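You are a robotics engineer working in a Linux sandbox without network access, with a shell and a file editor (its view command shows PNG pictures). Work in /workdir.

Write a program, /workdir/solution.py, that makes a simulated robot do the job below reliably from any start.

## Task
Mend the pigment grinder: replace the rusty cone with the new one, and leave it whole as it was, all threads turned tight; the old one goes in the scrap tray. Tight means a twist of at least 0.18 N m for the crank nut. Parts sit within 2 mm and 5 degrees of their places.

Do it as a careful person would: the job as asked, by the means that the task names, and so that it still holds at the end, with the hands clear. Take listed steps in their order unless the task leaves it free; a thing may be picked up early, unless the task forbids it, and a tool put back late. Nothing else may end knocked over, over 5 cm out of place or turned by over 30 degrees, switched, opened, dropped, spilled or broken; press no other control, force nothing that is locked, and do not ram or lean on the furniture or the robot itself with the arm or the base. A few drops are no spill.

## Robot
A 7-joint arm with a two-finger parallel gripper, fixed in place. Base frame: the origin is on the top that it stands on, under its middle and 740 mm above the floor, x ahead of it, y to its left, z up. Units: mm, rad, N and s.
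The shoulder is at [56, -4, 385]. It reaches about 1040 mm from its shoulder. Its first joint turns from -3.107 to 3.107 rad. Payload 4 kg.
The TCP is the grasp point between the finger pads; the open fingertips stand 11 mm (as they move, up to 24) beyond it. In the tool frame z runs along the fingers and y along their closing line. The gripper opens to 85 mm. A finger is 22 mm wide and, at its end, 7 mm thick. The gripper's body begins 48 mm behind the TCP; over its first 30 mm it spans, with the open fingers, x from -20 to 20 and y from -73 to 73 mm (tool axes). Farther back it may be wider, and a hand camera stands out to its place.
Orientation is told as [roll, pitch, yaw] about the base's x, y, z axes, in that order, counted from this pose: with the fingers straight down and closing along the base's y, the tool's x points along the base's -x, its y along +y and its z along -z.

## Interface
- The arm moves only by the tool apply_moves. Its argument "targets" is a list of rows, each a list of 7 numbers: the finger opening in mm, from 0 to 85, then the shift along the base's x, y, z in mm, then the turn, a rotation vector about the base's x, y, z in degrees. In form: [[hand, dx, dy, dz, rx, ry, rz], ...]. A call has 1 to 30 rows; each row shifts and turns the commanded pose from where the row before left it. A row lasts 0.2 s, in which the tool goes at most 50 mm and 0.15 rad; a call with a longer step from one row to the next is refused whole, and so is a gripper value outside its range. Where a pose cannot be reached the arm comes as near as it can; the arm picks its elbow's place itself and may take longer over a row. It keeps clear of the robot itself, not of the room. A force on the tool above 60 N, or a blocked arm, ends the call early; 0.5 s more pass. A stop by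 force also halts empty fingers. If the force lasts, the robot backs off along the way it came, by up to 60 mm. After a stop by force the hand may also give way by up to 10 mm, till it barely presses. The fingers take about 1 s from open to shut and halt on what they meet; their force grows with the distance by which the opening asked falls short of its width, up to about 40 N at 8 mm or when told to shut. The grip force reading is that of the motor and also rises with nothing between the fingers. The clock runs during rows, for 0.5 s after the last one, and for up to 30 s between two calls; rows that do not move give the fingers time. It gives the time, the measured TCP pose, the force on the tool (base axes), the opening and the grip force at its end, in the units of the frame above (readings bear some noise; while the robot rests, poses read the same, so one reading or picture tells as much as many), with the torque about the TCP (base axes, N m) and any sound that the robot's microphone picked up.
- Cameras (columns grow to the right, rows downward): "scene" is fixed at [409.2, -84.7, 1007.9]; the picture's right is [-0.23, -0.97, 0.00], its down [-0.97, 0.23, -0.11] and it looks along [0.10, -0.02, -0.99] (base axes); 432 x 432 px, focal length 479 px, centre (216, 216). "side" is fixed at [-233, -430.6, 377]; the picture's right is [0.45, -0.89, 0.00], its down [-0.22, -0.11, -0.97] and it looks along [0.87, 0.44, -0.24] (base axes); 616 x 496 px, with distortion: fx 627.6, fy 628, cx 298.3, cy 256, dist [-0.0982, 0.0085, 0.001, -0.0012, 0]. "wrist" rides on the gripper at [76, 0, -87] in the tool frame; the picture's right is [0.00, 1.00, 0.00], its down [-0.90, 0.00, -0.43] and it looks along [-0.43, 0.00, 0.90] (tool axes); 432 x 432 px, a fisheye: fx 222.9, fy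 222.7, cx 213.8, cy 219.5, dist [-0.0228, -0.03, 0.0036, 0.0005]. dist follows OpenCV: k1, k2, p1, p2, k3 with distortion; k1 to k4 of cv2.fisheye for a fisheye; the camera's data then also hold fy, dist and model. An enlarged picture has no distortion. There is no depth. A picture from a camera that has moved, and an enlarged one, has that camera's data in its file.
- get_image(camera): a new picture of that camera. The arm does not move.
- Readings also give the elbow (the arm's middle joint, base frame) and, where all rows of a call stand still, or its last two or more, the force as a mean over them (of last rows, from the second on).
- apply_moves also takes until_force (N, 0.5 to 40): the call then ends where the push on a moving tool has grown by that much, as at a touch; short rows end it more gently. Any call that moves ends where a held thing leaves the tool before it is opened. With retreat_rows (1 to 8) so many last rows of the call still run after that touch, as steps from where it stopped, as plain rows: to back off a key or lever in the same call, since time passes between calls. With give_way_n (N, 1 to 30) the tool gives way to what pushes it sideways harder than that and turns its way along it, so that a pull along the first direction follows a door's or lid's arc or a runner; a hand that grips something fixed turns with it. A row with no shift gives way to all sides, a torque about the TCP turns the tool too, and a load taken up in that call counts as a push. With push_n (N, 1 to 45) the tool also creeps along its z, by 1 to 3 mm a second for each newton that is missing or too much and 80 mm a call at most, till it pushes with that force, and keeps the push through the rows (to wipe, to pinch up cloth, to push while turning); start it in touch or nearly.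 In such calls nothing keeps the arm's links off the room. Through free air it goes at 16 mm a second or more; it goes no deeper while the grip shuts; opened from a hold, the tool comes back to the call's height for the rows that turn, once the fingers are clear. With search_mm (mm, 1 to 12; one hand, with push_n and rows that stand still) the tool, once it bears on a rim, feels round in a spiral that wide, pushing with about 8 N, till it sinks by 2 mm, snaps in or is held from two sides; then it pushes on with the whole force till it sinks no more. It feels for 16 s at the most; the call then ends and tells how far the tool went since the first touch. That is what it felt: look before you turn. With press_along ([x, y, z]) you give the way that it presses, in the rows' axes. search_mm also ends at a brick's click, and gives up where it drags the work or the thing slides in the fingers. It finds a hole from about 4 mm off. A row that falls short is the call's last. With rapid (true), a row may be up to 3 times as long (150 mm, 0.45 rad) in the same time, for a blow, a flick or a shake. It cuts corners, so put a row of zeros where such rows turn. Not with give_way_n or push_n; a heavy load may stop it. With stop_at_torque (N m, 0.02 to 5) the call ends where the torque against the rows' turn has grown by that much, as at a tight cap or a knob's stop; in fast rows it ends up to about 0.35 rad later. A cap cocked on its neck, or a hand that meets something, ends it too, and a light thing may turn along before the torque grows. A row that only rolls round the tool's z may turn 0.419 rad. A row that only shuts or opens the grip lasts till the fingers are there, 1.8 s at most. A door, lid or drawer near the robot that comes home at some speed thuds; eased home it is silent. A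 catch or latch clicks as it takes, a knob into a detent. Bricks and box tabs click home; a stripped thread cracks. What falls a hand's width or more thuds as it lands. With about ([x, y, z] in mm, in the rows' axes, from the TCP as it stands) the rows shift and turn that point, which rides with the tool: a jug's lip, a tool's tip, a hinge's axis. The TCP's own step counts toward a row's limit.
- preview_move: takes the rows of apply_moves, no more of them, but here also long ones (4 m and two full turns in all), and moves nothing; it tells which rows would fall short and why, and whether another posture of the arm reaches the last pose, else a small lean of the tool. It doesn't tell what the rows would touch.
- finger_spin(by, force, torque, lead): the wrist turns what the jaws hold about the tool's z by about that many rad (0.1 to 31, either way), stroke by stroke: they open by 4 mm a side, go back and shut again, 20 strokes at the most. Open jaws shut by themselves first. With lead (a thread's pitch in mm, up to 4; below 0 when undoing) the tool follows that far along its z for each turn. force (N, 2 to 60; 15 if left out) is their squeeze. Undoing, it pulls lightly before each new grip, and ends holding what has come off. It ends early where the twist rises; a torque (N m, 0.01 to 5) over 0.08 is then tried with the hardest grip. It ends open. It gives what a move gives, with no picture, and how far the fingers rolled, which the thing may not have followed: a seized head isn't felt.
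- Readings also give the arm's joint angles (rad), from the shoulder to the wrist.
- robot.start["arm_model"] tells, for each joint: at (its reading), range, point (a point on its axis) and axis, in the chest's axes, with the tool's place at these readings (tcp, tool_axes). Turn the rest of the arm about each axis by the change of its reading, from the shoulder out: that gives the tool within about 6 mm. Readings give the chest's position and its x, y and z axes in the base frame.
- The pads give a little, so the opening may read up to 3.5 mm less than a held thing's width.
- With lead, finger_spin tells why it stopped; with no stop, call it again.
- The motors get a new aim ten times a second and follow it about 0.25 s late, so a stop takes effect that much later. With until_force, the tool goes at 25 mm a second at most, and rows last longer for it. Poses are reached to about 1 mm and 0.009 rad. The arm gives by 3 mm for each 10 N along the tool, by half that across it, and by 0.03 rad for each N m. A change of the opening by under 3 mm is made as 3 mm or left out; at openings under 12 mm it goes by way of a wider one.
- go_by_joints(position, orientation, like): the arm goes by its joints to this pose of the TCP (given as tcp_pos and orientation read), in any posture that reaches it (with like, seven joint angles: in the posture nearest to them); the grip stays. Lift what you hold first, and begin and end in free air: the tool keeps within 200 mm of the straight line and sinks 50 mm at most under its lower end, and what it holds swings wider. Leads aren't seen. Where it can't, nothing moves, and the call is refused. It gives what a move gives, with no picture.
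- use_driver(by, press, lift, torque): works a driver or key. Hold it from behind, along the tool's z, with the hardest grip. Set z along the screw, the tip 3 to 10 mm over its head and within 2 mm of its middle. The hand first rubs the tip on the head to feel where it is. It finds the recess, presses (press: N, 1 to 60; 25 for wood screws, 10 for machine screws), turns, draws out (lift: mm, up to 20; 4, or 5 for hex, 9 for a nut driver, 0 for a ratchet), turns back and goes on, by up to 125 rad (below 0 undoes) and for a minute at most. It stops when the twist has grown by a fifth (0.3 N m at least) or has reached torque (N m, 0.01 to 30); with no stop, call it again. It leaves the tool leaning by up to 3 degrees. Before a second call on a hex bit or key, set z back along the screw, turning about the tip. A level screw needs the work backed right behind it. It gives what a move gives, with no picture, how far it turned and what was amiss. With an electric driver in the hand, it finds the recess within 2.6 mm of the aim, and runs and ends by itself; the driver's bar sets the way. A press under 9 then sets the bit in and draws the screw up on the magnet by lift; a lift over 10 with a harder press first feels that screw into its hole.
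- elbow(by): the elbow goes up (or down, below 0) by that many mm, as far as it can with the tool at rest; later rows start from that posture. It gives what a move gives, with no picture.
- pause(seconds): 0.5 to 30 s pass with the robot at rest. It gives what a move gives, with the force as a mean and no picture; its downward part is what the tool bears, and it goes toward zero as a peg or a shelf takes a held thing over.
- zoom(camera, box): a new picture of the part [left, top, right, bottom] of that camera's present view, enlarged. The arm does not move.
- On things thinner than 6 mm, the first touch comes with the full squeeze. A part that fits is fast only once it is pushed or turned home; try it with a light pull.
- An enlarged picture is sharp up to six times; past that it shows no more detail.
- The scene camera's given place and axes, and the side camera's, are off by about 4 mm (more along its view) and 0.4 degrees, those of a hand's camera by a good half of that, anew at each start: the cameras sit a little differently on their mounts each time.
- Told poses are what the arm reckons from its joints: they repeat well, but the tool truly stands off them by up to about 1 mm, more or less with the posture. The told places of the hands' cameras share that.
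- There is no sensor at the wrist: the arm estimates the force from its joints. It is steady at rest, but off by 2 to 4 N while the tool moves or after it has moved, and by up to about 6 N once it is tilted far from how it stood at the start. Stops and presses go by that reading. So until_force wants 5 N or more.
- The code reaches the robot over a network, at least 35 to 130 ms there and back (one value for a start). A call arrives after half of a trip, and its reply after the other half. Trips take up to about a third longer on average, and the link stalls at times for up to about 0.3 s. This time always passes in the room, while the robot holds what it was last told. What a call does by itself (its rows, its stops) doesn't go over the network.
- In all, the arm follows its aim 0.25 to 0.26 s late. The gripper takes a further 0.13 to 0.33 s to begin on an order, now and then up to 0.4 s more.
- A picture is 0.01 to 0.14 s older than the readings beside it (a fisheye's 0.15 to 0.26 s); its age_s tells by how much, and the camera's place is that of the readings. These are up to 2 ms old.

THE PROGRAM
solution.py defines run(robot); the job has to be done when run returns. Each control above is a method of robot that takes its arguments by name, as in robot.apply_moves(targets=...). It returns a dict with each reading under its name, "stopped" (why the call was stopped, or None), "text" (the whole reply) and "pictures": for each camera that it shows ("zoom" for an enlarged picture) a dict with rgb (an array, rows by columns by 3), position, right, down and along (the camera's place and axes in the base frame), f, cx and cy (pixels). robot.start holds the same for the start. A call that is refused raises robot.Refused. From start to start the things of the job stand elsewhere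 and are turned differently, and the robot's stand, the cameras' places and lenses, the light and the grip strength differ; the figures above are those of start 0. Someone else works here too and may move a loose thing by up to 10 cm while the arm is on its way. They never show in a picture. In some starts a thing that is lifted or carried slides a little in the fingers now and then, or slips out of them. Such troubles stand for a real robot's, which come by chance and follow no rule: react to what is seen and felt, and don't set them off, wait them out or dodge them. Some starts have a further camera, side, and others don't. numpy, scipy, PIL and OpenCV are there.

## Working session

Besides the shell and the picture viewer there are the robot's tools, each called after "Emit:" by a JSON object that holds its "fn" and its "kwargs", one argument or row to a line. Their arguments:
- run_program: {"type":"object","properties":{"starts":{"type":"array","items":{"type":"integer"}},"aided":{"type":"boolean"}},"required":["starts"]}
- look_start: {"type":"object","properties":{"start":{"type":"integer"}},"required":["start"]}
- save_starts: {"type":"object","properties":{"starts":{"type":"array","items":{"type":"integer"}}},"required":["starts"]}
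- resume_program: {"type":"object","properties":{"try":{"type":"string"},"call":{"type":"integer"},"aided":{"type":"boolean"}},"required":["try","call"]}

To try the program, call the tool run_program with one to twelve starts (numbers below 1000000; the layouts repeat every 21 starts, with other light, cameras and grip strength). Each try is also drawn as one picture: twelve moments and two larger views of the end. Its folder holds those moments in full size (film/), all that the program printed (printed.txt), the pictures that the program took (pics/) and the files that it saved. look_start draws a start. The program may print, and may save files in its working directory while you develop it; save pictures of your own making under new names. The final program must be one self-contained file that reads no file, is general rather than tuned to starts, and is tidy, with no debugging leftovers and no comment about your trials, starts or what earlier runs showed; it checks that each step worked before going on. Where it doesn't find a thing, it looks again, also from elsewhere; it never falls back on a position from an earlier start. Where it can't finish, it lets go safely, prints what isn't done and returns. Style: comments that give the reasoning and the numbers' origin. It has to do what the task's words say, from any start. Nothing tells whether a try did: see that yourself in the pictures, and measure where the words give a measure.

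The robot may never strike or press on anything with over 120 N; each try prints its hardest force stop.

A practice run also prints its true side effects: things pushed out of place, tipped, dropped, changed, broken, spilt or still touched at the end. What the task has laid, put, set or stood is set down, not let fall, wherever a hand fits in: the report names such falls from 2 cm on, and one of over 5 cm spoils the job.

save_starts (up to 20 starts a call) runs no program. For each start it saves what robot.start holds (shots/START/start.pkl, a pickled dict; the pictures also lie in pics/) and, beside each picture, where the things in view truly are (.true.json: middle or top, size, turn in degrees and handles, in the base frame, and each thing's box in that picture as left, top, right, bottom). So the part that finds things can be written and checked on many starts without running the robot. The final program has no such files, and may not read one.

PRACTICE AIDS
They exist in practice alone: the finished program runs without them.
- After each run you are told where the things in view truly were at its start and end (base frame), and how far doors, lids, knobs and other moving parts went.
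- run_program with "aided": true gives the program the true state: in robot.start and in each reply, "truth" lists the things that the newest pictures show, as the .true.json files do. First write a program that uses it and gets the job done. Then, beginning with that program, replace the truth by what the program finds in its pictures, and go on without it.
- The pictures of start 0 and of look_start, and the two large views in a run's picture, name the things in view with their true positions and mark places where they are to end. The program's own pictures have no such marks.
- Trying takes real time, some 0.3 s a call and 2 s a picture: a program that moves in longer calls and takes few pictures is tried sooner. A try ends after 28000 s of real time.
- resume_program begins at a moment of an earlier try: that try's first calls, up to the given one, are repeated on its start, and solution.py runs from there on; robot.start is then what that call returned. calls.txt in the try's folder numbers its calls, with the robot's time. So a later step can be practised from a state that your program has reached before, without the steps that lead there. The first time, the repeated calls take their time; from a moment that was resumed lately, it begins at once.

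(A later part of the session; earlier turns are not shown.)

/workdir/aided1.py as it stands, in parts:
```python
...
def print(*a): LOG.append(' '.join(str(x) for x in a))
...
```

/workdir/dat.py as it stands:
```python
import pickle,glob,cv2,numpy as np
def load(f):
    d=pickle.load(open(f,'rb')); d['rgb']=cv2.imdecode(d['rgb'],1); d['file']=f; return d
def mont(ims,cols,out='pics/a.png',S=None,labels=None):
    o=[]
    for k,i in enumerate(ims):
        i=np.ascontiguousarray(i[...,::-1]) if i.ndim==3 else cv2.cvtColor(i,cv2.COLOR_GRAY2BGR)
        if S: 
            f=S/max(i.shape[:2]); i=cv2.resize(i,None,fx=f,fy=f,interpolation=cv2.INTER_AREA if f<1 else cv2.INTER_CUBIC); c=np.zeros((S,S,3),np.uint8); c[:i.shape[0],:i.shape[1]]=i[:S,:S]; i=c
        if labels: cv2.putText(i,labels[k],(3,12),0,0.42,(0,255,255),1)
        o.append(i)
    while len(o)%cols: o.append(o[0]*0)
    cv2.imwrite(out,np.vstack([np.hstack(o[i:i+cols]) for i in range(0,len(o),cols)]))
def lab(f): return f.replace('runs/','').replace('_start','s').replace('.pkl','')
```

```bash
cd /workdir && cat lib0.py | head -120; ls runs; ls shots/0 shots/0/pics; cat shots/0/pics/*scene.true.json | head -c 3000
```

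```text
import numpy as np, cv2, pickle
from scipy.spatial.transform import Rotation as Rot
R0=np.diag([-1.,1.,-1.])
def Rof(o): return Rot.from_euler('xyz',o).as_matrix()@R0
def Rz(a): return Rot.from_rotvec([0,0,a]).as_matrix()
class Arm:
    def __init__(s,robot):
        s.r=robot; s.last=robot.start; s.hand=min(85,s.last['finger_gap']); s.n=0
    @property
    def p(s): return np.array(s.last['tcp_pos'],float)
    @property
    def R(s): return Rof(s.last['orientation'])
    def rows(s,rows,**k):
        s.last=s.r.apply_moves(targets=[[float(x) for x in r] for r in rows],**k); return s.last
    def go(s,p=None,R=None,hand=None,step=40,astep=0.13,**k):
        if hand is not None: s.hand=hand
        d=np.zeros(3) if p is None else np.array(p,float)-s.p
        w=np.zeros(3) if R is None else Rot.from_matrix(R@s.R.T).as_rotvec()
        n=int(max(1,np.ceil(np.linalg.norm(d)/step),np.ceil(np.linalg.norm(w)/astep)))
        rows=[[s.hand,*(d/n),*np.degrees(w/n)]]*n
        while rows:
            s.rows(rows[:30],**k); rows=rows[30:]
            if s.last['stopped']: break
        return s.last
    def show(s,tag=''):
        l=s.last; print(tag,{k:l.get(k) for k in ('clock','tcp_pos','orientation','force','wrist_torque','finger_gap','grip_force','stopped')})
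    def save(s,pic,name):
        pickle.dump(pic,open(name+'.pkl','wb')); cv2.imwrite(name+'.png',pic['rgb'][...,::-1])
def truth(rep,name):
    for t in rep['truth']:
        if t['name']==name: return t
def proj(pic,P):
    d=np.atleast_2d(P)-np.array(pic['position'])
    x=d@np.array(pic['right']);y=d@np.array(pic['down']);z=d@np.array(pic['along'])
    a,b=x/z,y/z; r=np.hypot(a,b)+1e-12
    if pic.get('model')=='fisheye':
        k=pic['dist'];t=np.arctan2(np.hypot(x,y),z);td=t*(1+k[0]*t**2+k[1]*t**4+k[2]*t**6+k[3]*t**8)
        h=np.hypot(x,y)+1e-12; a,b=x/h*td,y/h*td
    elif pic.get('model')=='radial':
        k=pic['dist'];s=1+k[0]*r**2+k[1]*r**4+k[4]*r**6
        a,b=a*s+2*k[2]*a*b+k[3]*(r*r+2*a*a),b*s+k[2]*(r*r+2*b*b)+2*k[3]*a*b
    return np.stack([pic['f']*a+pic['cx'],pic.get('fy',pic['f'])*b+pic['cy']],1)
def zoom_at(robot,cam,P,half_px,pic=None):
    if pic is None:
        pic=robot.start['pictures'][cam] if cam!='wrist' and cam in robot.start['pictures'] else robot.get_image(camera=cam)['pictures'][cam]
    u,v=proj(pic,P)[0]
    return robot.zoom(camera=cam,box=[int(u-half_px),int(v-half_px),int(u+half_px),int(v+half_px)])['pictures']['zoom']
def wrap(a): return (a+np.pi)%(2*np.pi)-np.pi
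class Arm2(Arm):
    def __init__(s,robot):
        Arm.__init__(s,robot); s.sync()
    def sync(s): s.cp=s.p.copy(); s.cR=s.R.copy()
    def rows(s,rows,**k):
        Arm.rows(s,rows,**k)
        if s.last['stopped'] or k: s.sync()
        else:
            for r in rows:
                s.cp=s.cp+np.array(r[1:4]); s.cR=Rot.from_rotvec(np.radians(r[4:7])).as_matrix()@s.cR
        return s.last
    @property
    def yaw(s): M=s.cR@R0.T; return np.arctan2(M[1,0]-M[0,1],M[0,0]+M[1,1])
    def go(s,p=None,R=None,hand=None,step=40,astep=0.13,**k):
        if hand is not None: s.hand=hand
        d=np.zeros(3) if p is None else np.array(p,float)-s.cp
        w=np.zeros(3) if R is None else Rot.from_matrix(R@s.cR.T).as_rotvec()
        n=int(max(1,np.ceil(np.linalg.norm(d)/step),np.ceil(np.linalg.norm(w)/astep)))
        rows=[[s.hand,*(d/n),*np.degrees(w/n)]]*n
        while rows:
            s.rows(rows[:30],**k); rows=rows[30:]
            if s.last['stopped']: break
        return s.last
    def roll(s,ang,dz=0,step=0.4,**k):
        n=int(np.ceil(abs(ang)/step)); 
        return s.rows([[s.hand,0,0,dz/n,0,0,np.degrees(ang/n)]]*n,**k)
    def grip(s,h): s.hand=h; return s.rows([[h,0,0,0,0,0,0]])
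    def show(s,tag=''):
        l=s.last; print(tag,*[l.get(k) for k in ("clock","tcp_pos","orientation","force","wrist_torque","finger_gap","grip_force")],(l["stopped"] or "")[:50],[(k,v) for k,v in l.items() if "sound" in k or "hear" in k or "mic" in k])
def tr(a,*names):
    for n in names:
        t=truth(a.last,n)
        print('   T',n,t and (t['centre'],t['yaw'],t['tilt'],t['foot_top_z']))
002_start0
003_start0
004_start0
005_start0
006_start0
007_start0
008_start0
008_start2
009_start1
009_start11
009_start13
009_start3
009_start5
009_start6
009_start8
009_start9
shots/0:
pics
start.pkl

shots/0/pics:
000_scene.json
000_scene.png
000_scene.true.json
000_side.json
000_side.png
000_side.true.json
000_wrist.json
000_wrist.png
000_wrist.true.json
{"time_s": 0.0, "things": [{"name": "pigment grinder", "centre": [435.0, -20.0, 65.0], "size": [104.0, 104.0, 129.0], "yaw": -11.0, "tilt": 0, "foot_top_z": [0.0, 129.0], "box": [151, 233, 203, 285]}, {"name": "new cone", "centre": [213.0, -12.0, 25.0], "size": [40.0, 40.0, 34.0], "yaw": -17.0, "tilt": 0, "foot_top_z": [8.0, 42.0], "box": [188, 356, 207, 377]}, {"name": "grinder hopper", "centre": [435.0, -20.0, 68.0], "size": [56.0, 56.0, 44.0], "yaw": -11.0, "tilt": 0, "foot_top_z": [46.0, 90.0]}, {"name": "hopper cover", "centre": [435.0, -20.0, 95.0], "size": [56.0, 56.0, 22.0], "yaw": -11.0, "tilt": 0, "foot_top_z": [84.0, 106.0], "box": [159, 244, 189, 273]}, {"name": "grinder crank", "centre": [464.0, -25.0, 121.0], "size": [81.0, 23.0, 30.0], "yaw": -11.0, "tilt": 0, "foot_top_z": [106.0, 136.0], "box": [166, 220, 176, 251]}, {"name": "crank nut", "centre": [435.0, -20.0, 128.0], "size": [28.0, 28.0, 17.0], "yaw": -11.0, "tilt": 0, "foot_top_z": [120.0, 137.0], "box": [164, 250, 180, 266]}, {"name": "scrap", "top": [736.0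, -11.0, 4.0], "size": [104.0, 104.0], "yaw": 7.0}, {"name": "letter r block", "centre": [200.0, -132.0, 12.0], "size": [30.0, 34.0, 23.0], "yaw": -14.0, "tilt": 0, "foot_top_z": [0.0, 23.0], "box": [248, 350, 265, 367]}]}
```

```bash
cd /workdir && ls runs/009_start5 | tr '\n' ' '; python -c "
from dat import *
fs=sorted(glob.glob('runs/009_start5/d*.pkl'))
mont([load(f)['rgb'] for f in fs[:24]],6,'pics/a.png',300,[lab(f) for f in fs[:24]])
mont([load(f)['rgb'] for f in fs[24:]],6,'pics/b.png',300,[lab(f) for f in fs[24:]])
ims=[cv2.imread(f'shots/{i}/pics/000_scene.png')[...,::-1] for i in range(20)]
mont(ims,5,'pics/c.png',380,[str(i) for i in range(20)])
"
```

```text
calls.txt d001_survey.pkl d002_scan.pkl d003_scan.pkl d004_scan.pkl d005_cal.pkl d006_cal.pkl d007_cal.pkl d008_cal.pkl d009_free_nut.pkl d010_lifted_nut.pkl d011_laid_nut.pkl d012_far_crank.pkl d013_near_crank.pkl d014_lifted_crank.pkl d015_laid_crank.pkl d016_far_cover.pkl d017_near_cover.pkl d018_lifted_cover.pkl d019_laid_cover.pkl d020_far_hopper.pkl d021_near_hopper.pkl d022_lifted_hopper.pkl d023_laid_hopper.pkl d024_far_cone.pkl d025_near_cone.pkl d026_lifted_cone.pkl d027_laid_cone.pkl d028_far_cone.pkl d029_near_cone.pkl d030_lifted_cone.pkl d031_over_cone.pkl d032_laid_cone.pkl d033_far_hopper.pkl d034_near_hopper.pkl d035_lifted_hopper.pkl d036_over_hopper.pkl d037_laid_hopper.pkl d038_far_cover.pkl d039_near_cover.pkl d040_lifted_cover.pkl d041_over_cover.pkl d042_laid_cover.pkl d043_far_crank.pkl d044_near_crank.pkl d045_lifted_crank.pkl d046_over_crank.pkl d047_laid_crank.pkl d048_far_nut.pkl d049_near_nut.pkl d050_lifted_nut.pkl d051_over_nut.pkl d052_end.pkl film film.png log.txt pics printed.txt solution.py 
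```

View /workdir/pics/a.png

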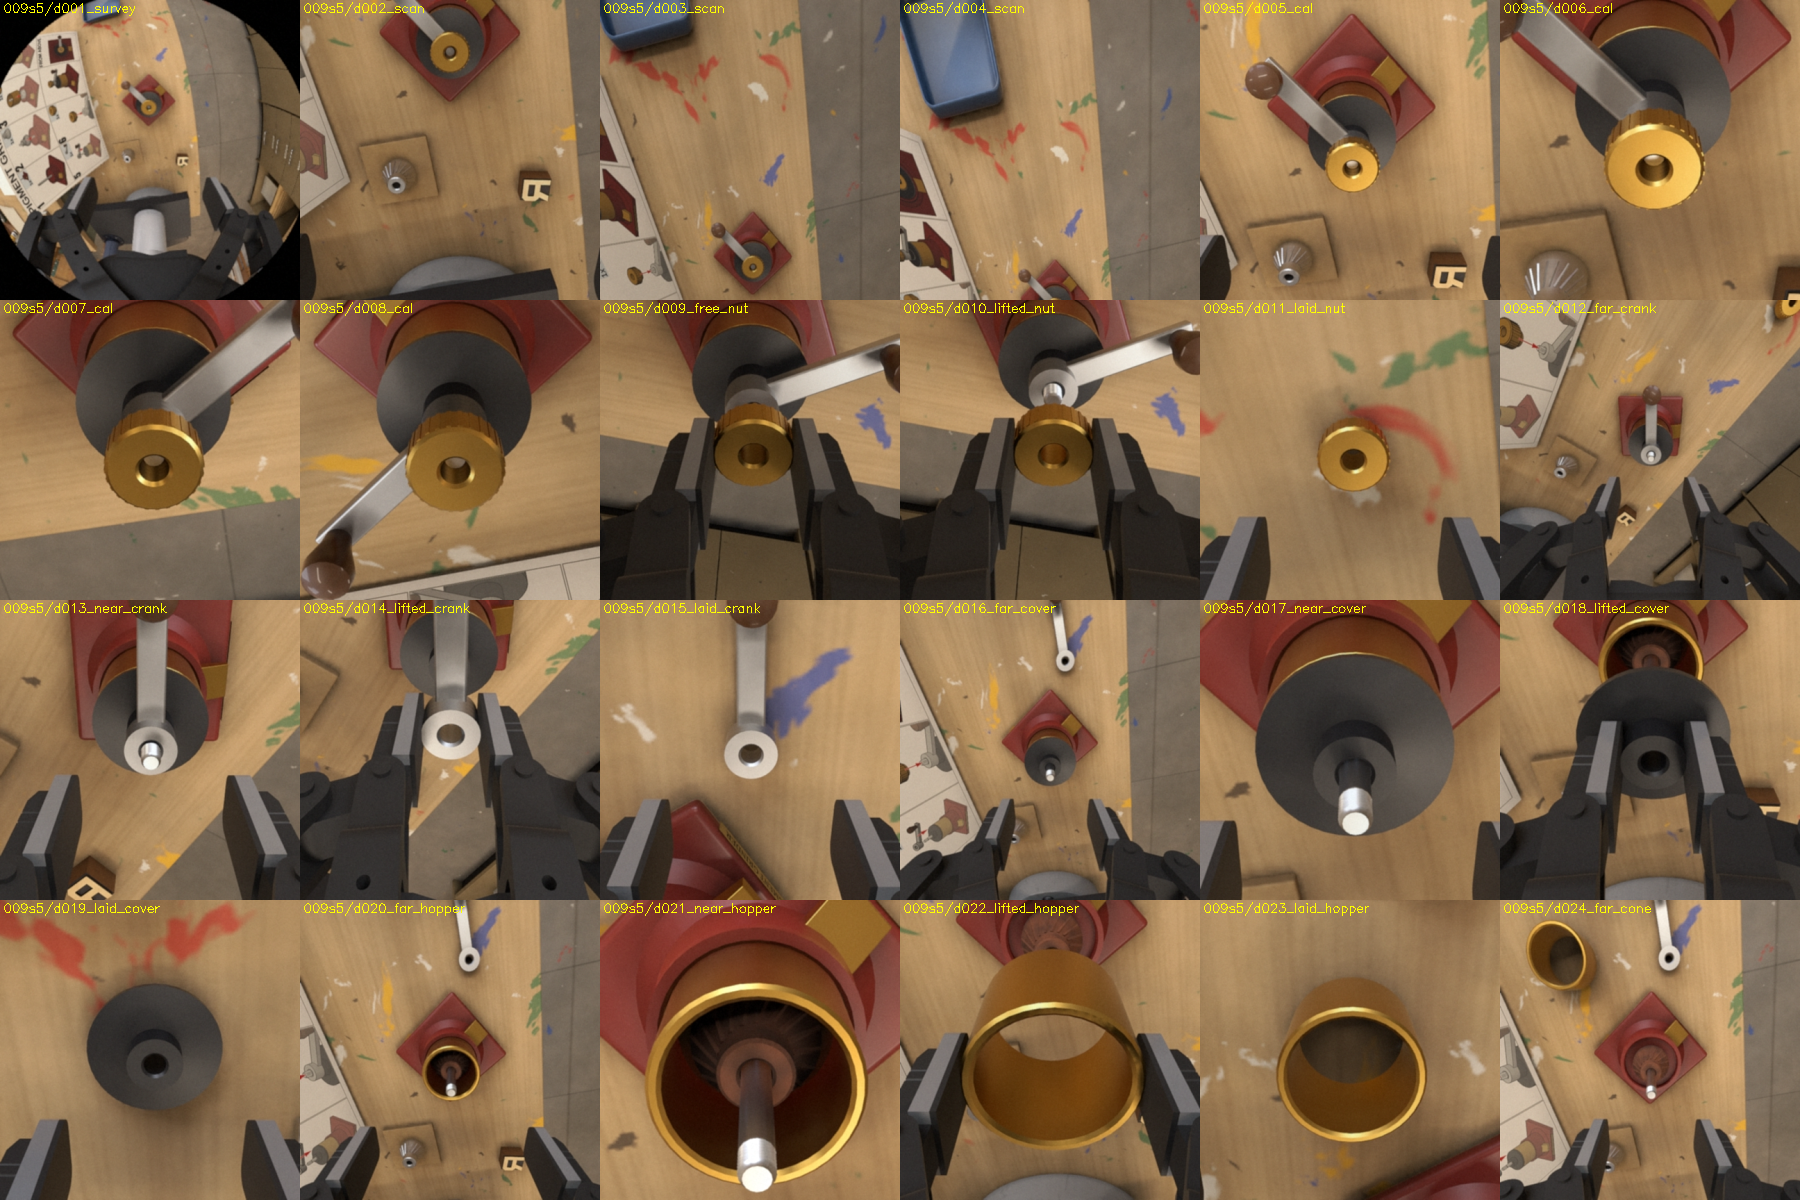

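View /workdir/pics/b.png

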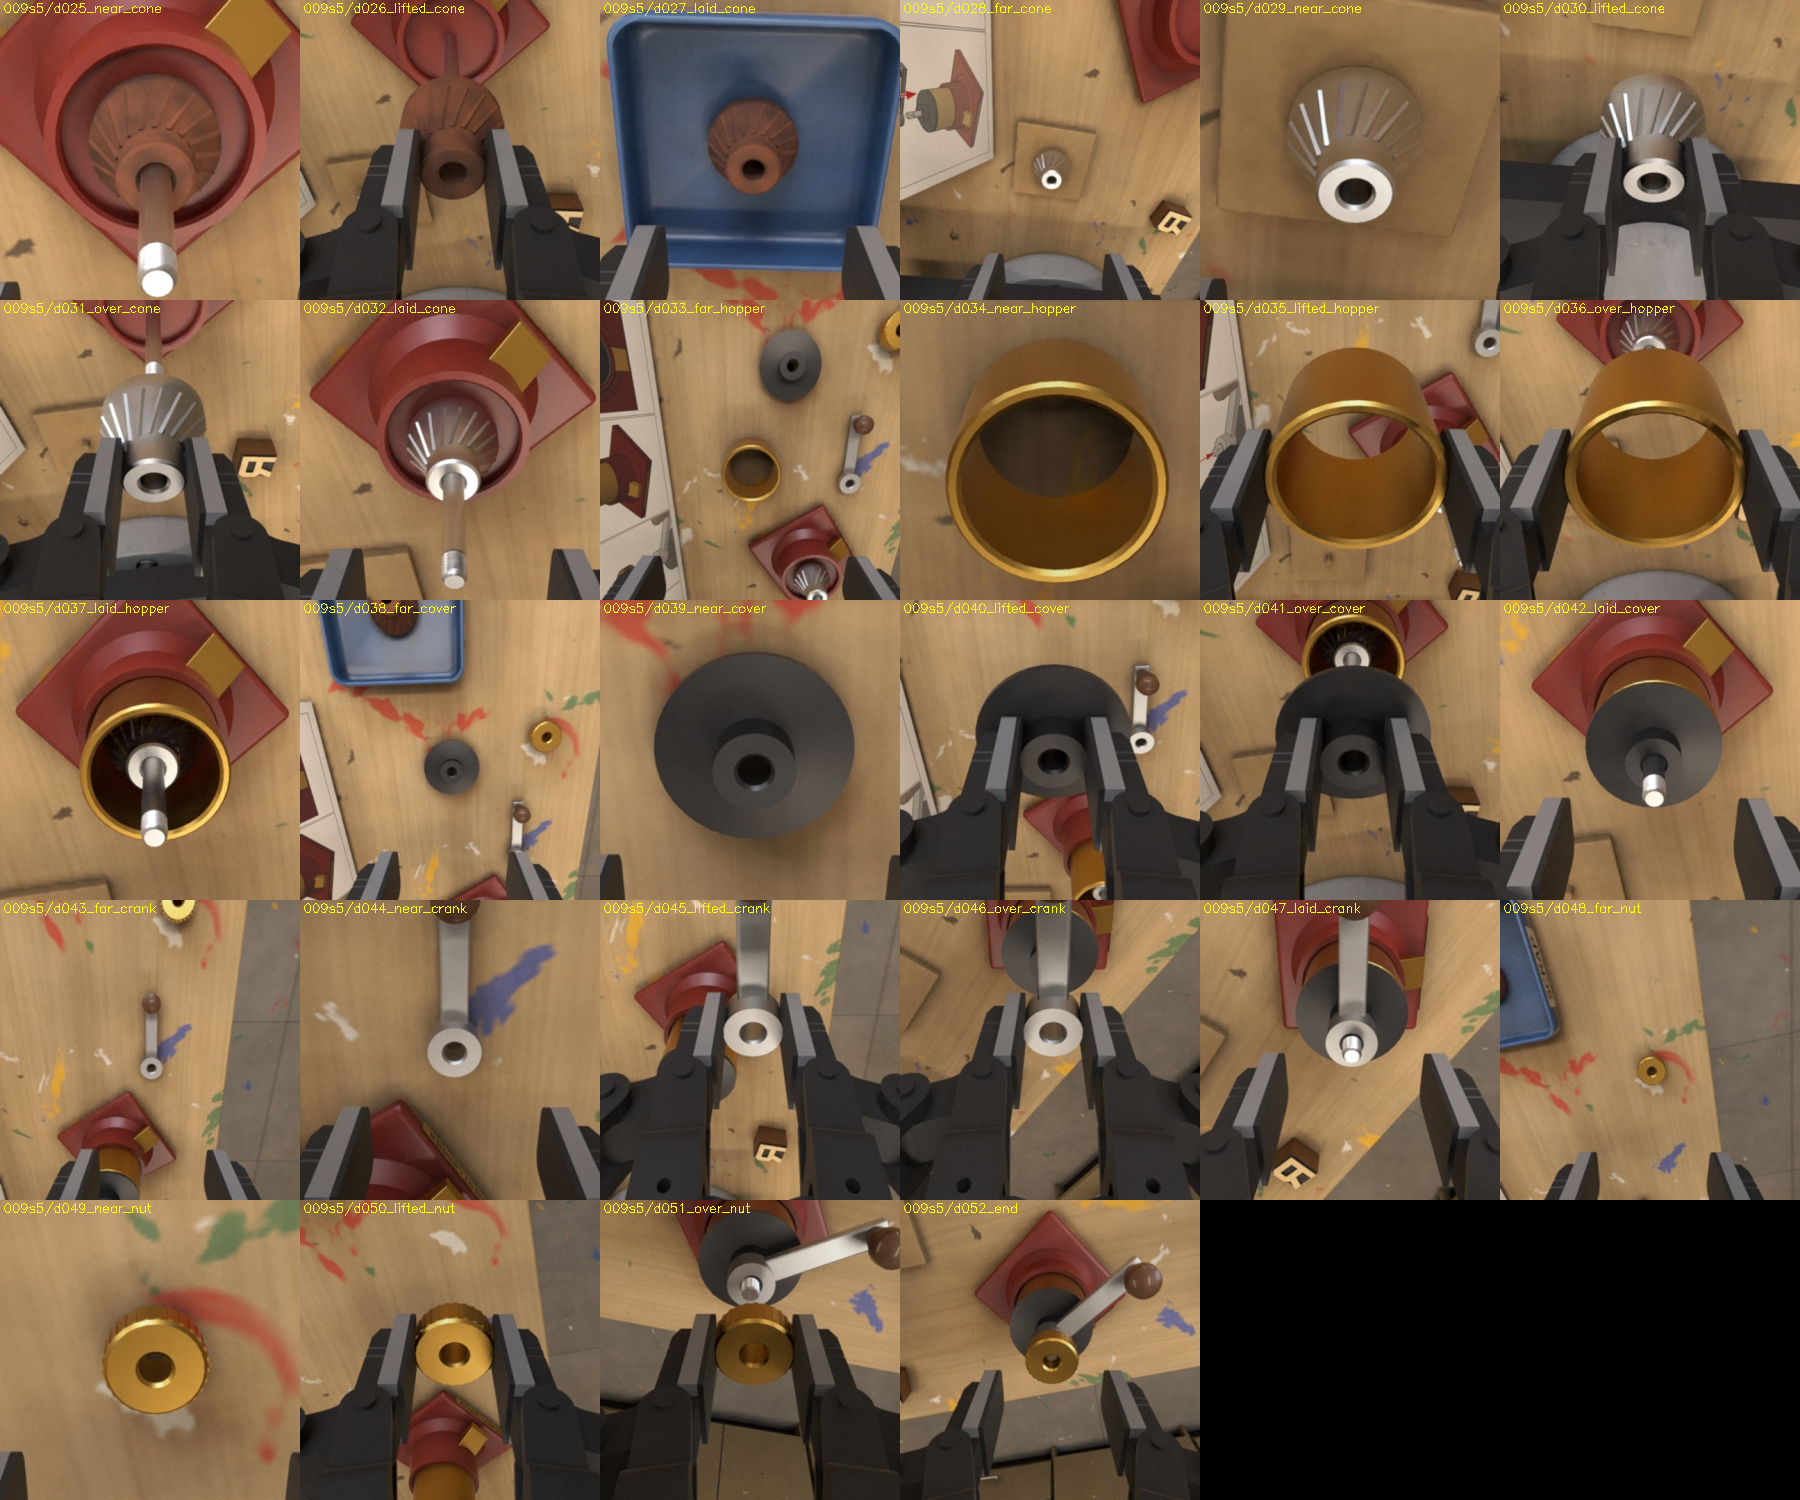

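View /workdir/pics/c.png

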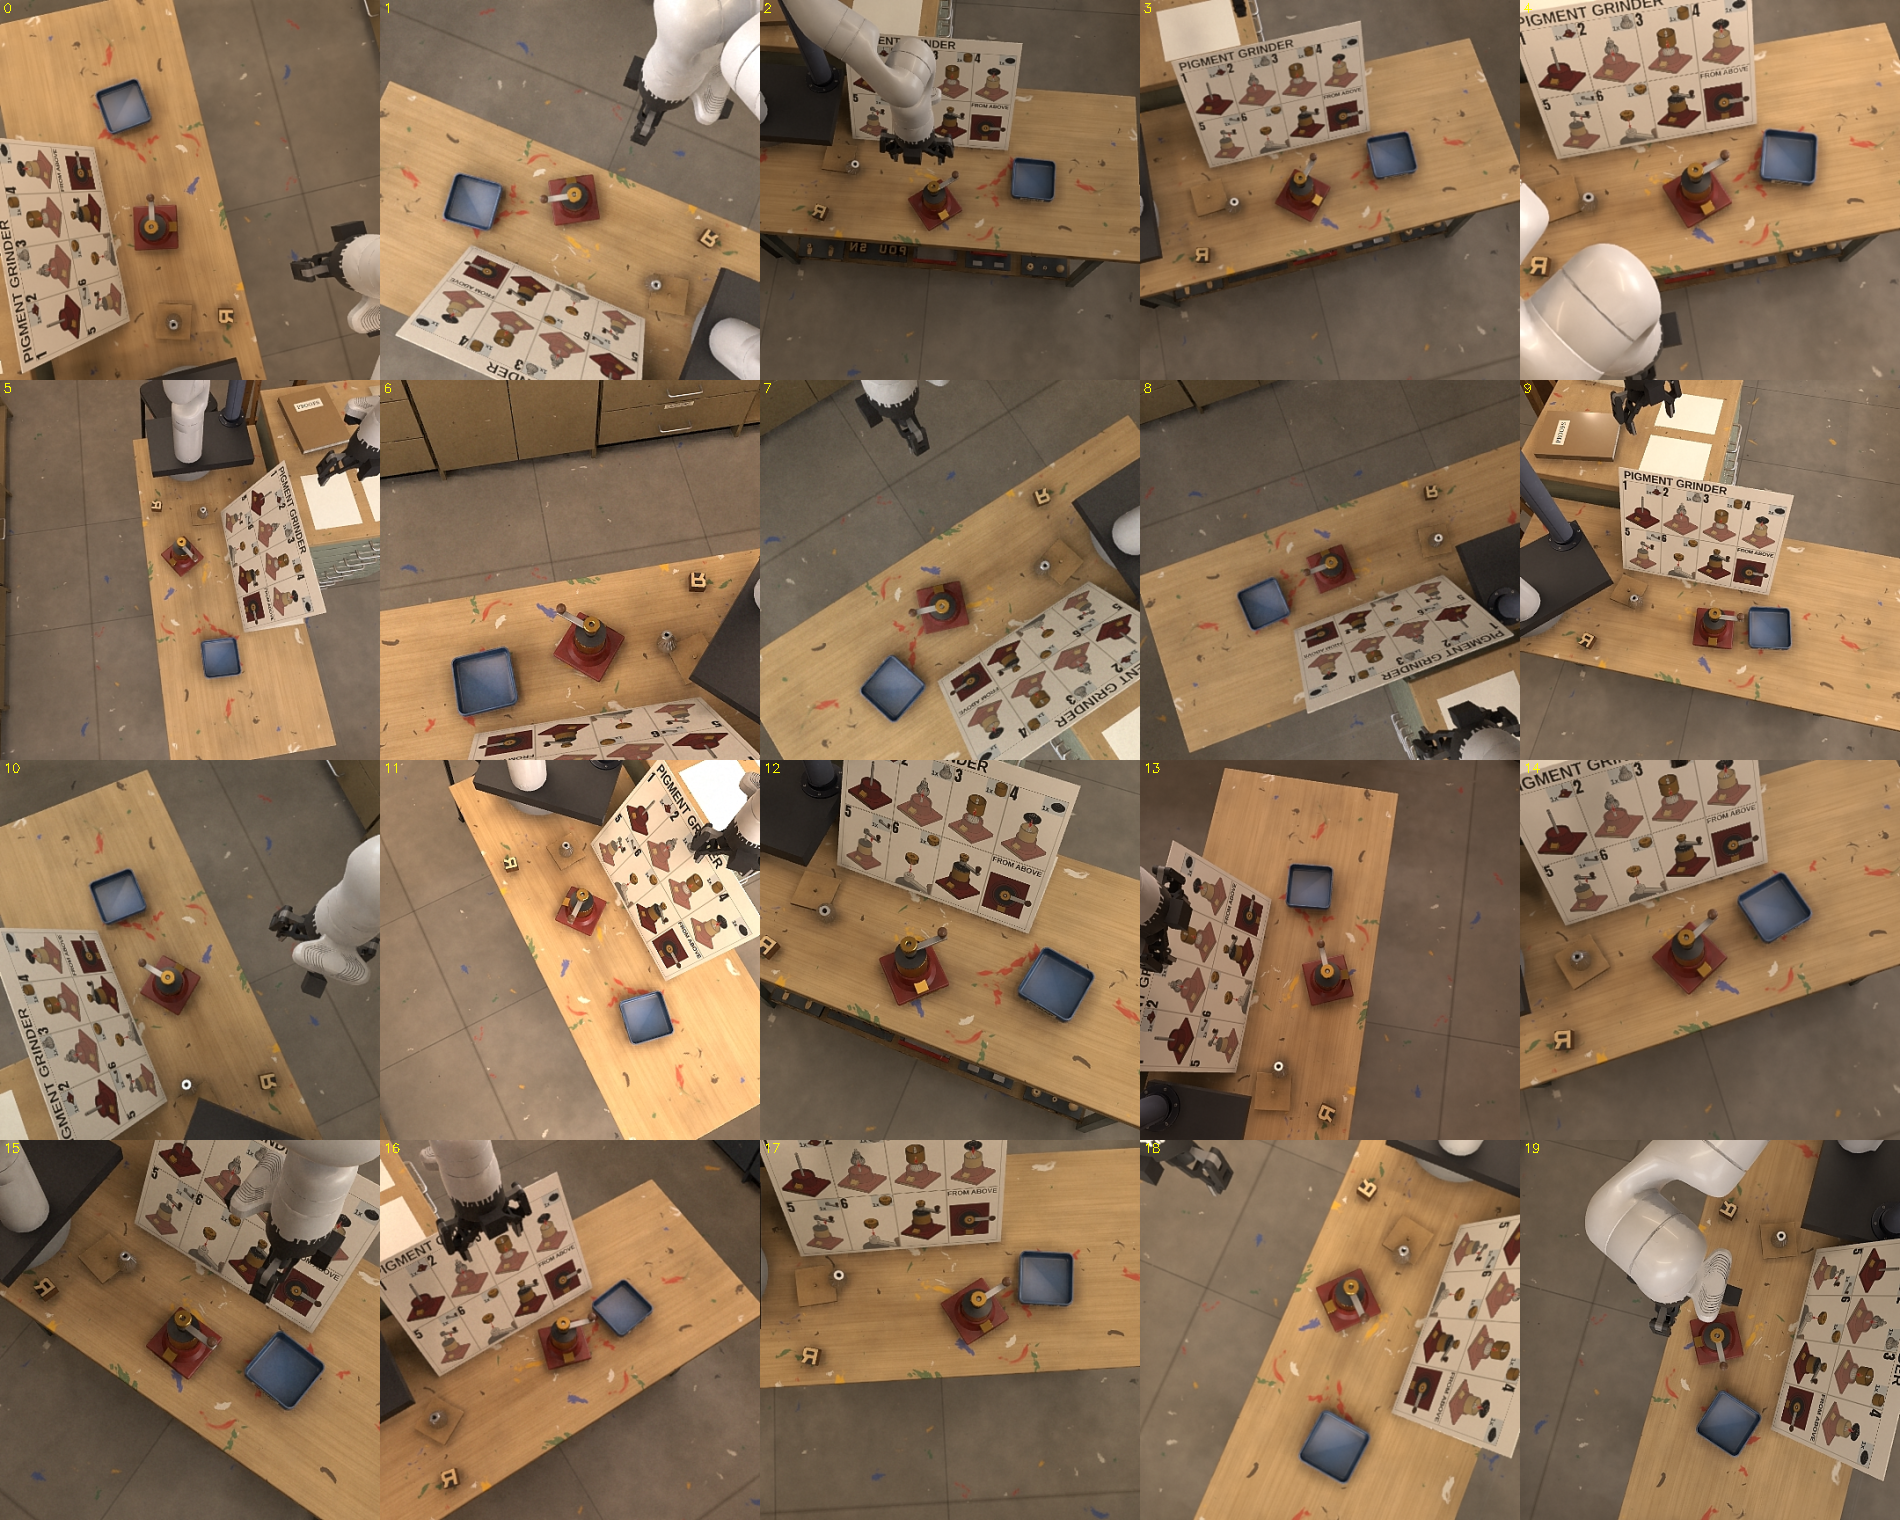

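```bash
cd /workdir && python -c "
from dat import *
import json
for i in range(20):
    s=pickle.load(open(f'shots/{i}/start.pkl','rb'))
    p=s['pictures']; print(i,[(k,v.get('model'),v['rgb'].shape[:2],round(v['f'])) for k,v in p.items()])
d=load('runs/009_start5/d006_cal.pkl'); print({k:v for k,v in d.items() if k not in ('rgb','truth')})
fs=['runs/009_start5/'+x+'.pkl' for x in ('d006_cal','d049_near_nut','d044_near_crank','d039_near_cover','d034_near_hopper','d029_near_cone')]
mont([load(f)['rgb'] for f in fs],3,'pics/a.png',640,[lab(f) for f in fs])
"; ls runs/004_start0/pics | head -80 | tr '\n' ' '
```

```text
0 [('scene', None, (432, 432), 479), ('wrist', 'fisheye', (432, 432), 223), ('side', 'radial', (496, 616), 628)]
1 [('scene', None, (432, 432), 490), ('wrist', 'fisheye', (432, 432), 223), ('side', 'radial', (496, 616), 628)]
2 [('scene', None, (432, 432), 594), ('wrist', 'fisheye', (432, 432), 223), ('side', 'radial', (496, 616), 628)]
3 [('scene', None, (432, 432), 594), ('wrist', 'fisheye', (432, 432), 223), ('side', 'radial', (496, 616), 585)]
4 [('scene', None, (432, 432), 568), ('wrist', 'fisheye', (432, 432), 223), ('side', 'radial', (496, 616), 628)]
5 [('scene', None, (432, 432), 354), ('wrist', 'fisheye', (432, 432), 223), ('side', 'radial', (496, 616), 628)]
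6 [('scene', None, (432, 432), 576), ('wrist', 'fisheye', (432, 432), 223), ('side', 'radial', (496, 616), 580)]
7 [('scene', None, (432, 432), 487), ('wrist', 'fisheye', (432, 432), 223), ('side', 'radial', (496, 616), 628)]
8 [('scene', None, (432, 432), 426), ('wrist', 'fisheye', (432, 432), 223), ('side', 'radial', (496, 616), 598)]
9 [('scene', None, (432, 432), 423), ('wrist', 'fisheye', (432, 432), 223), ('side', 'radial', (496, 616), 628)]
10 [('scene', None, (432, 432), 479), ('wrist', 'fisheye', (432, 432), 223), ('side', 'radial', (496, 616), 603)]
11 [('scene', None, (432, 432), 431), ('wrist', 'fisheye', (432, 432), 223), ('side', 'radial', (496, 616), 628)]
12 [('scene', None, (432, 432), 594), ('wrist', 'fisheye', (432, 432), 223), ('side', 'radial', (496, 616), 586)]
13 [('scene', None, (432, 432), 457), ('wrist', 'fisheye', (432, 432), 223), ('side', 'radial', (496, 616), 628)]
14 [('scene', None, (432, 432), 566), ('wrist', 'fisheye', (432, 432), 223), ('side', 'radial', (496, 616), 628)]
15 [('scene', None, (432, 432), 580), ('wrist', 'fisheye', (432, 432), 223), ('side', 'radial', (496, 616), 628)]
16 [('scene', None, (432, 432), 485), ('wrist', 'fisheye', (432, 432), 223), ('side', 'radial', (496, 616), 628)]
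17 [('scene', None, (432, 432), 535), ('wrist', 'fisheye', (432, 432), 223), ('side', 'radial', (496, 616), 608)]
18 [('scene', None, (432, 432), 550), ('wrist', 'fisheye', (432, 432), 223), ('side', 'radial', (496, 616), 628)]
19 [('scene', None, (432, 432), 492), ('wrist', 'fisheye', (432, 432), 223), ('side', 'radial', (496, 616), 628)]
{'position': array([466.2, -86. , 261.4]), 'right': array([-0.2107, -0.9775,  0.0044]), 'down': array([-0.8817,  0.1921,  0.4308]), 'along': array([-0.422 ,  0.0868, -0.9025]), 'f': 720.5, 'cx': 215.1, 'cy': 164.5, 'age_s': 0.176, 'p': array([392.7, -70.1, 175.5]), 'R': array([[ 9.77907198e-01, -2.09038556e-01, -6.27117550e-04],
       [-2.09039497e-01, -9.77902798e-01, -2.93371719e-03],
       [ 0.00000000e+00,  2.99999550e-03, -9.99995500e-01]]), 'gap': 85.2, 'held': None, 'file': 'runs/009_start5/d006_cal.pkl'}
051_side.json 051_side.png 058_zoom.json 058_zoom.png 067_zoom.json 067_zoom.png 075_zoom.json 075_zoom.png 083_zoom.json 083_zoom.png 
```

View /workdir/pics/a.png

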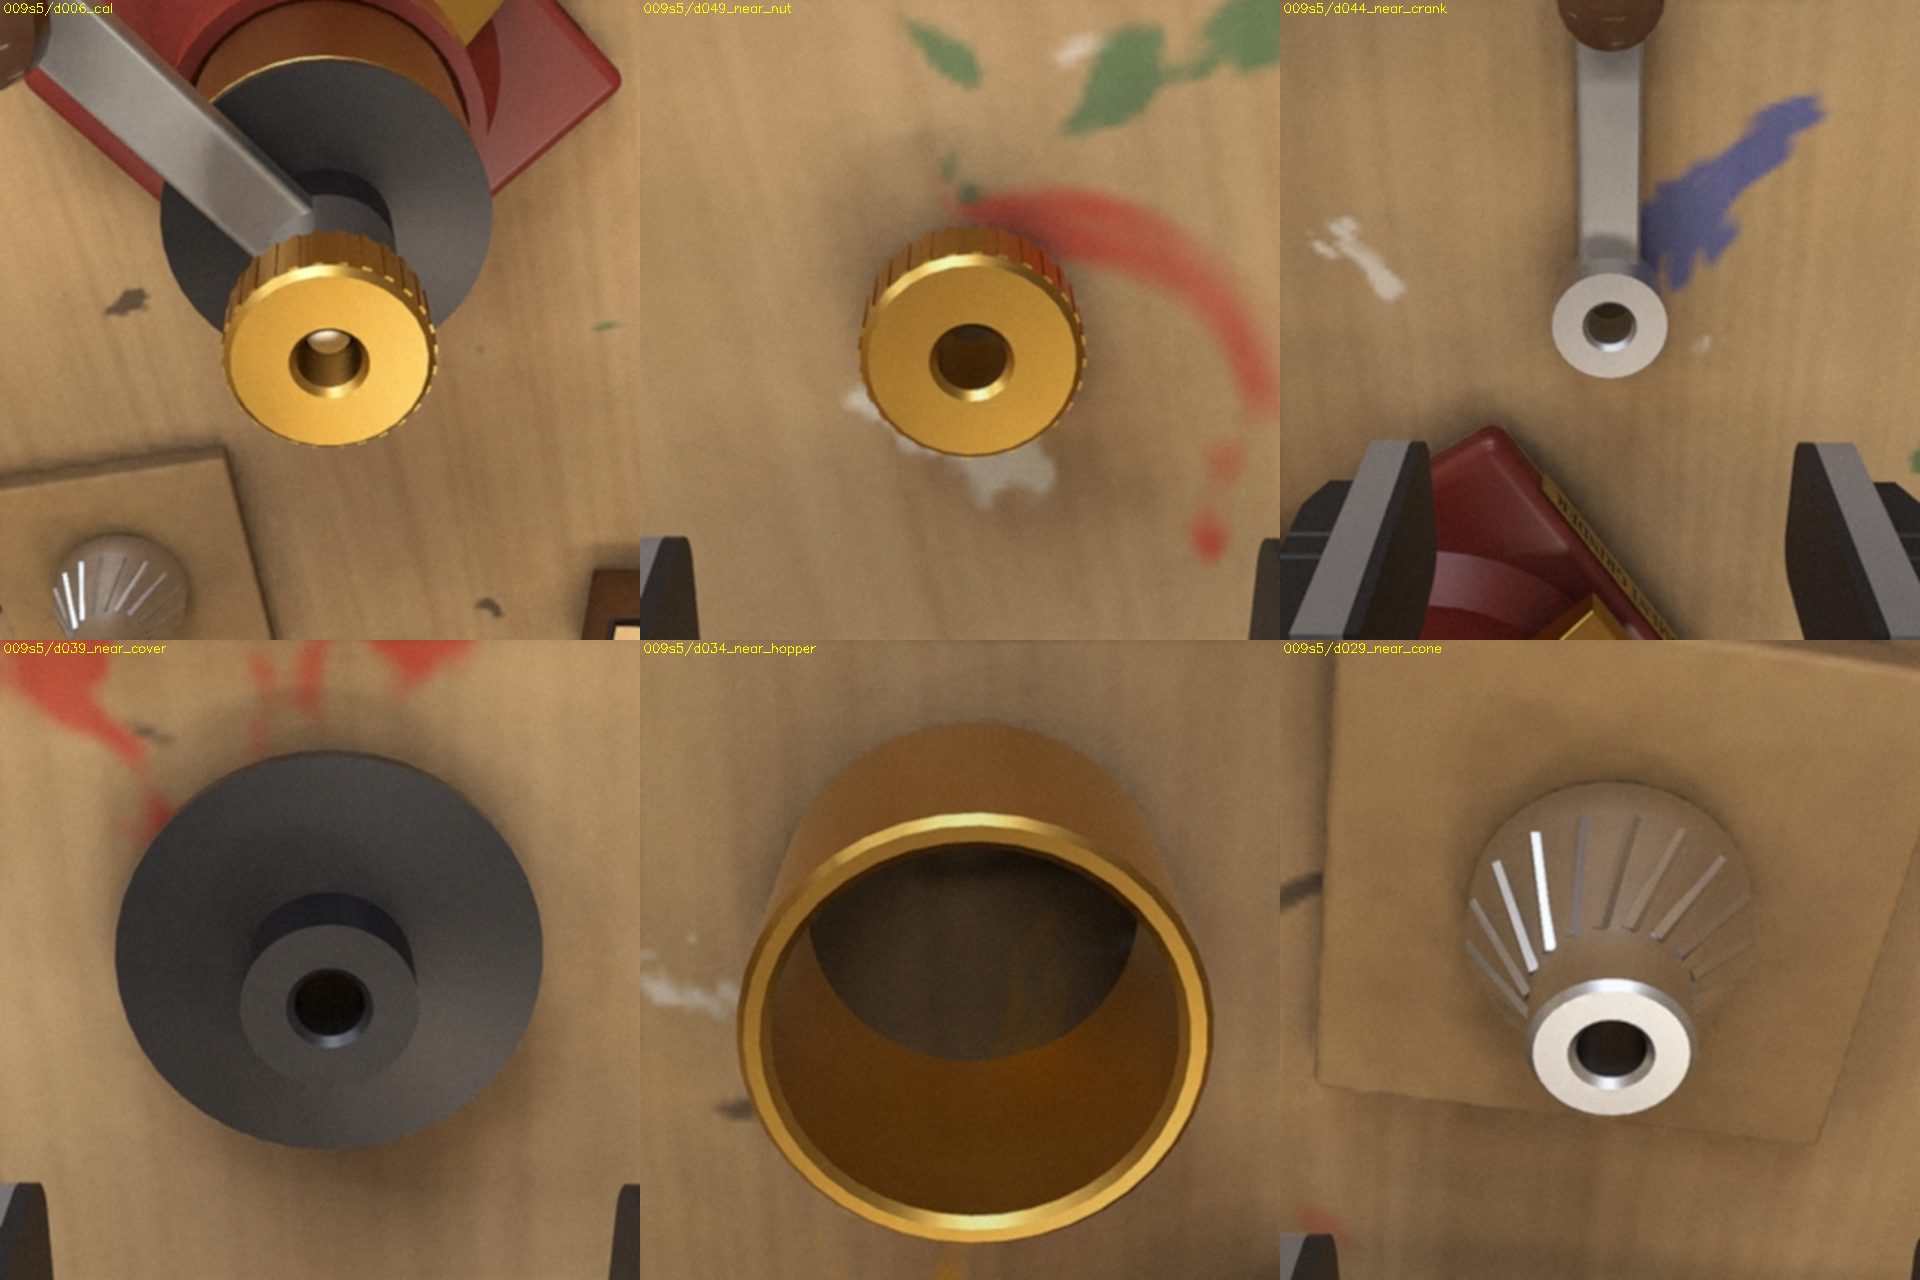

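```bash
cd /workdir && cat > vis.py <<'EOF'
import numpy as np, cv2
from scipy.optimize import least_squares
from scipy.spatial.transform import Rotation
from scipy import ndimage
UP=np.array([0,0,1.])
def rot(v): return Rotation.from_rotvec(v).as_matrix()
class View:
    def __init__(s,pic,cal=np.zeros(6)):
        s.rgb=pic['rgb']; s.f=pic['f']; s.centre=np.array([pic['cx'],pic['cy']])-0.5
        s.told=np.array(pic['position'],float),np.column_stack([pic['right'],pic['down'],pic['along']])
        s.correct(cal); s._g={}
    def correct(s,cal):
        o,A=s.told; s.origin=o+A@cal[:3]; s.axes=A@rot(cal[3:])
    def pixels(s,P):
        d=(P-s.origin)@s.axes
        return s.f*d[...,:2]/np.maximum(d[...,2:],1e-3)+s.centre
    def scale(s,P): return s.f/((P-s.origin)@s.axes[:,2])
    def inside(s,uv,m=3): return ((uv>=m)&(uv<=np.array(s.rgb.shape[1::-1])-1-m)).all(-1)
    def smooth(s,sig):
        return cv2.GaussianBlur(np.log(s.rgb.astype(np.float32)+40),(0,0),sig)
    def field(s,sig):
        sig=round(sig,1)
        if sig not in s._g:
            im=s.smooth(sig); gx=cv2.Sobel(im,-1,1,0)/8*sig; gy=cv2.Sobel(im,-1,0,1)/8*sig
            xx,yy,xy=(gx*gx).sum(2),(gy*gy).sum(2),(gx*gy).sum(2)
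            s._g[sig]=((xx-yy)+2j*xy)/(xx+yy+0.03**2)
        return s._g[sig]
def sample(im,uv):
    sh=uv.shape[:-1]; m=uv.reshape(-1,sh[-1],2).astype(np.float32)
    return cv2.remap(im,m,None,cv2.INTER_LINEAR,borderMode=cv2.BORDER_REPLICATE).reshape(*sh,-1)
def ring(z,r,side=0,n=None):
    n=n or 48
    a=(np.arange(n)+0.5)*2*np.pi/n; out=np.stack([np.cos(a),np.sin(a),0*a],1)
    return np.hstack([out*r+UP*z,np.cross(UP,out),out*side])
def line(a,b,n=16):
    a,b=np.array(a,float),np.array(b,float); t=(b-a)/np.linalg.norm(b-a)
    return np.hstack([np.linspace(a,b,n),np.tile(t,(n,1)),np.zeros((n,3))])
def outline(view,model,p,R):
    P=p+model[:,:3]@R.T; uv=view.pixels(P); t=view.pixels(P+0.1*model[:,3:6]@R.T)-uv
    n=np.stack([t[:,1],-t[:,0]],1)/np.maximum(np.linalg.norm(t,axis=1,keepdims=True),1e-9)
    to=view.origin-P; to/=np.linalg.norm(to,axis=1,keepdims=True)
    facing=((model[:,6:]@R.T)*to).sum(1); seen=(facing>0.08)|~model[:,6:].any(1)
    return uv,n,seen
def edges(view,uv,n,reach):
    t=np.arange(-np.ceil(reach*2+2),np.ceil(reach*2+2)+0.1,0.5)
    if 's' not in view._g: view._g['s']=view.smooth(1.0)
    pr=sample(view._g['s'],uv[:,None]+t[None,:,None]*n[:,None])
    g=np.linalg.norm(pr[:,2:]-pr[:,:-2],axis=2); t=t[1:-1]
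    peak=(g[:,1:-1]>=g[:,2:])&(g[:,1:-1]>g[:,:-2])
    w=peak*(g[:,1:-1]**2/(g[:,1:-1]**2+0.05**2))*np.exp(-0.5*(t[1:-1]/reach)**2)
    k=w.argmax(1); i=np.arange(len(k)); a,b,c=g[i,k],g[i,k+1],g[i,k+2]
    off=t[k+1]+0.25*(a-c)/np.minimum(a-2*b+c,-1e-9)
    wt=np.where(w[i,k]>0,b**2/(b**2+0.05**2),0)
    return np.where(wt>0,off,0),wt
def agreement(view,model,P,R,blur):
    """score for many positions"""
    P=np.atleast_2d(P); F=view.field(max(1.0,blur*view.scale(P.mean(0)))); out=[]
    _,n,seen=outline(view,model,P.mean(0),R); m=model[seen]; c=np.conj((n[seen,0]+1j*n[seen,1])**2)
    for part in np.array_split(P,len(P)//4000+1):
        uv=np.rint(view.pixels(part[:,None]+m[:,:3]@R.T)).astype(int); ok=view.inside(uv,0); uv[~ok]=0
        out.append(((F[uv[...,1],uv[...,0]]*c).real*ok).mean(1))
    return np.concatenate(out)
def draw(view,model,p,R=np.eye(3),im=None,col=(0,255,0),k=1):
    if im is None: im=cv2.resize(view.rgb,None,fx=k,fy=k,interpolation=cv2.INTER_CUBIC)
    uv,n,seen=outline(view,model,p,R)
    for u in uv[seen]: cv2.circle(im,tuple(np.rint(((u+0.5)*k-0.5)*16).astype(int)),14,col,-1,cv2.LINE_AA,4)
    return im
def grid(c,half,step):
    a=np.arange(-half,half+1e-6,step); return c+np.stack([*np.meshgrid(a,a),np.zeros((len(a),len(a)))],-1).reshape(-1,3)
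def fit(views,model,p,R,sp,sr,reach=(1.0,0.6,0.4,0.3)):
    """sp: sigma of position (3), sr: sigma of rotation (3, base axes)"""
    x=np.zeros(6); sig=np.r_[sp,sr]
    for mm in reach:
        obs=[]
        for v in views:
            q,Q=p+x[:3]*sig[:3],rot(x[3:]*sig[3:])@R
            uv,n,seen=outline(v,model,q,Q); seen&=v.inside(uv); k=v.scale(q)
            off,w=edges(v,uv[seen],n[seen],max(1.0,mm*k)); obs.append((v,model[seen,:3],uv[seen]+off[:,None]*n[seen],n[seen],w,k))
        def res(x):
            q,Q=p+x[:3]*sig[:3],rot(x[3:]*sig[3:])@R; out=[]
            for v,m,uv,n,w,k in obs:
                e=((v.pixels(q+m@Q.T)-uv)*n).sum(1)/max(0.5,0.4*mm*k)
                out.append(np.sqrt(w)*e/np.sqrt(1+e*e)*0.7)
            return np.concatenate(out+[x])
        x=least_squares(res,x,method='lm').x
    return p+x[:3]*sig[:3],rot(x[3:]*sig[3:])@R
EOF
cat > g1.py <<'EOF'
from dat import *; from vis import *
import sys
M={'crank nut':np.vstack([ring(17,12.8),ring(17,5.0),ring(5,14,1)]),
'grinder crank':np.vstack([ring(14,11.5),ring(14,5.2)]),
'hopper cover':np.vstack([ring(9,28),ring(22,11),ring(22,5.3)]),
'grinder hopper':np.vstack([ring(44,27),ring(44,25),ring(0,24,-1),ring(0,28,1)]),
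'new cone':np.vstack([ring(34,9.8),ring(34,5.3),ring(1,20,1)])}
H={'crank nut':17,'grinder crank':30,'hopper cover':22,'grinder hopper':44,'new cone':34,'rusty cone':34}
def foot(d,n):
    t=d['truth'][n]; c=np.array(t['centre']); c[2]=t['foot_top_z'][0]
    if n=='grinder crank': y=np.radians(t['yaw']); c-=29.2*np.array([np.cos(y),np.sin(y),0])
    return c
if __name__=='__main__':
  ims=[]
  for x,n in (('d006_cal','crank nut'),('d049_near_nut','crank nut'),('d044_near_crank','grinder crank'),('d039_near_cover','hopper cover'),('d034_near_hopper','grinder hopper'),('d029_near_cone','new cone')):
    d=load('runs/009_start5/'+x+'.pkl'); v=View(d); c=foot(d,n)
    P=grid(c,6,0.5); s=agreement(v,M[n],P,np.eye(3),0.4); p=P[s.argmax()]
    q,Q=fit([v],M[n],p,np.eye(3),[3,3,3],[1e-4]*3)
    print(x,s.max().round(2),p-c,(q-c).round(2),agreement(v,M[n],q,Q,0.3))
    ims.append(draw(v,M[n],q,Q,k=1.5))
  mont(ims,3)
EOF
python g1.py
```

```text
d006_cal 0.65 [-1.  -1.5  0. ] [-3.13 -1.01 -3.41] [0.62085744]
d049_near_nut 0.71 [-1.5 -2.   0. ] [ 1.17 -2.78  6.74] [0.79256677]
d044_near_crank 0.88 [-1. -3.  0.] [-1.12 -2.67 -0.62] [0.88598115]
d039_near_cover 0.61 [-2.  -2.5  0. ] [ 1.01 -2.44  5.43] [0.81313998]
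d034_near_hopper 0.77 [ 0. -3.  0.] [ 0.11 -2.91 -0.04] [0.68272521]
d029_near_cone 0.81 [-1. -2.  0.] [ 0.49 -2.03  2.08] [0.87307151]
```

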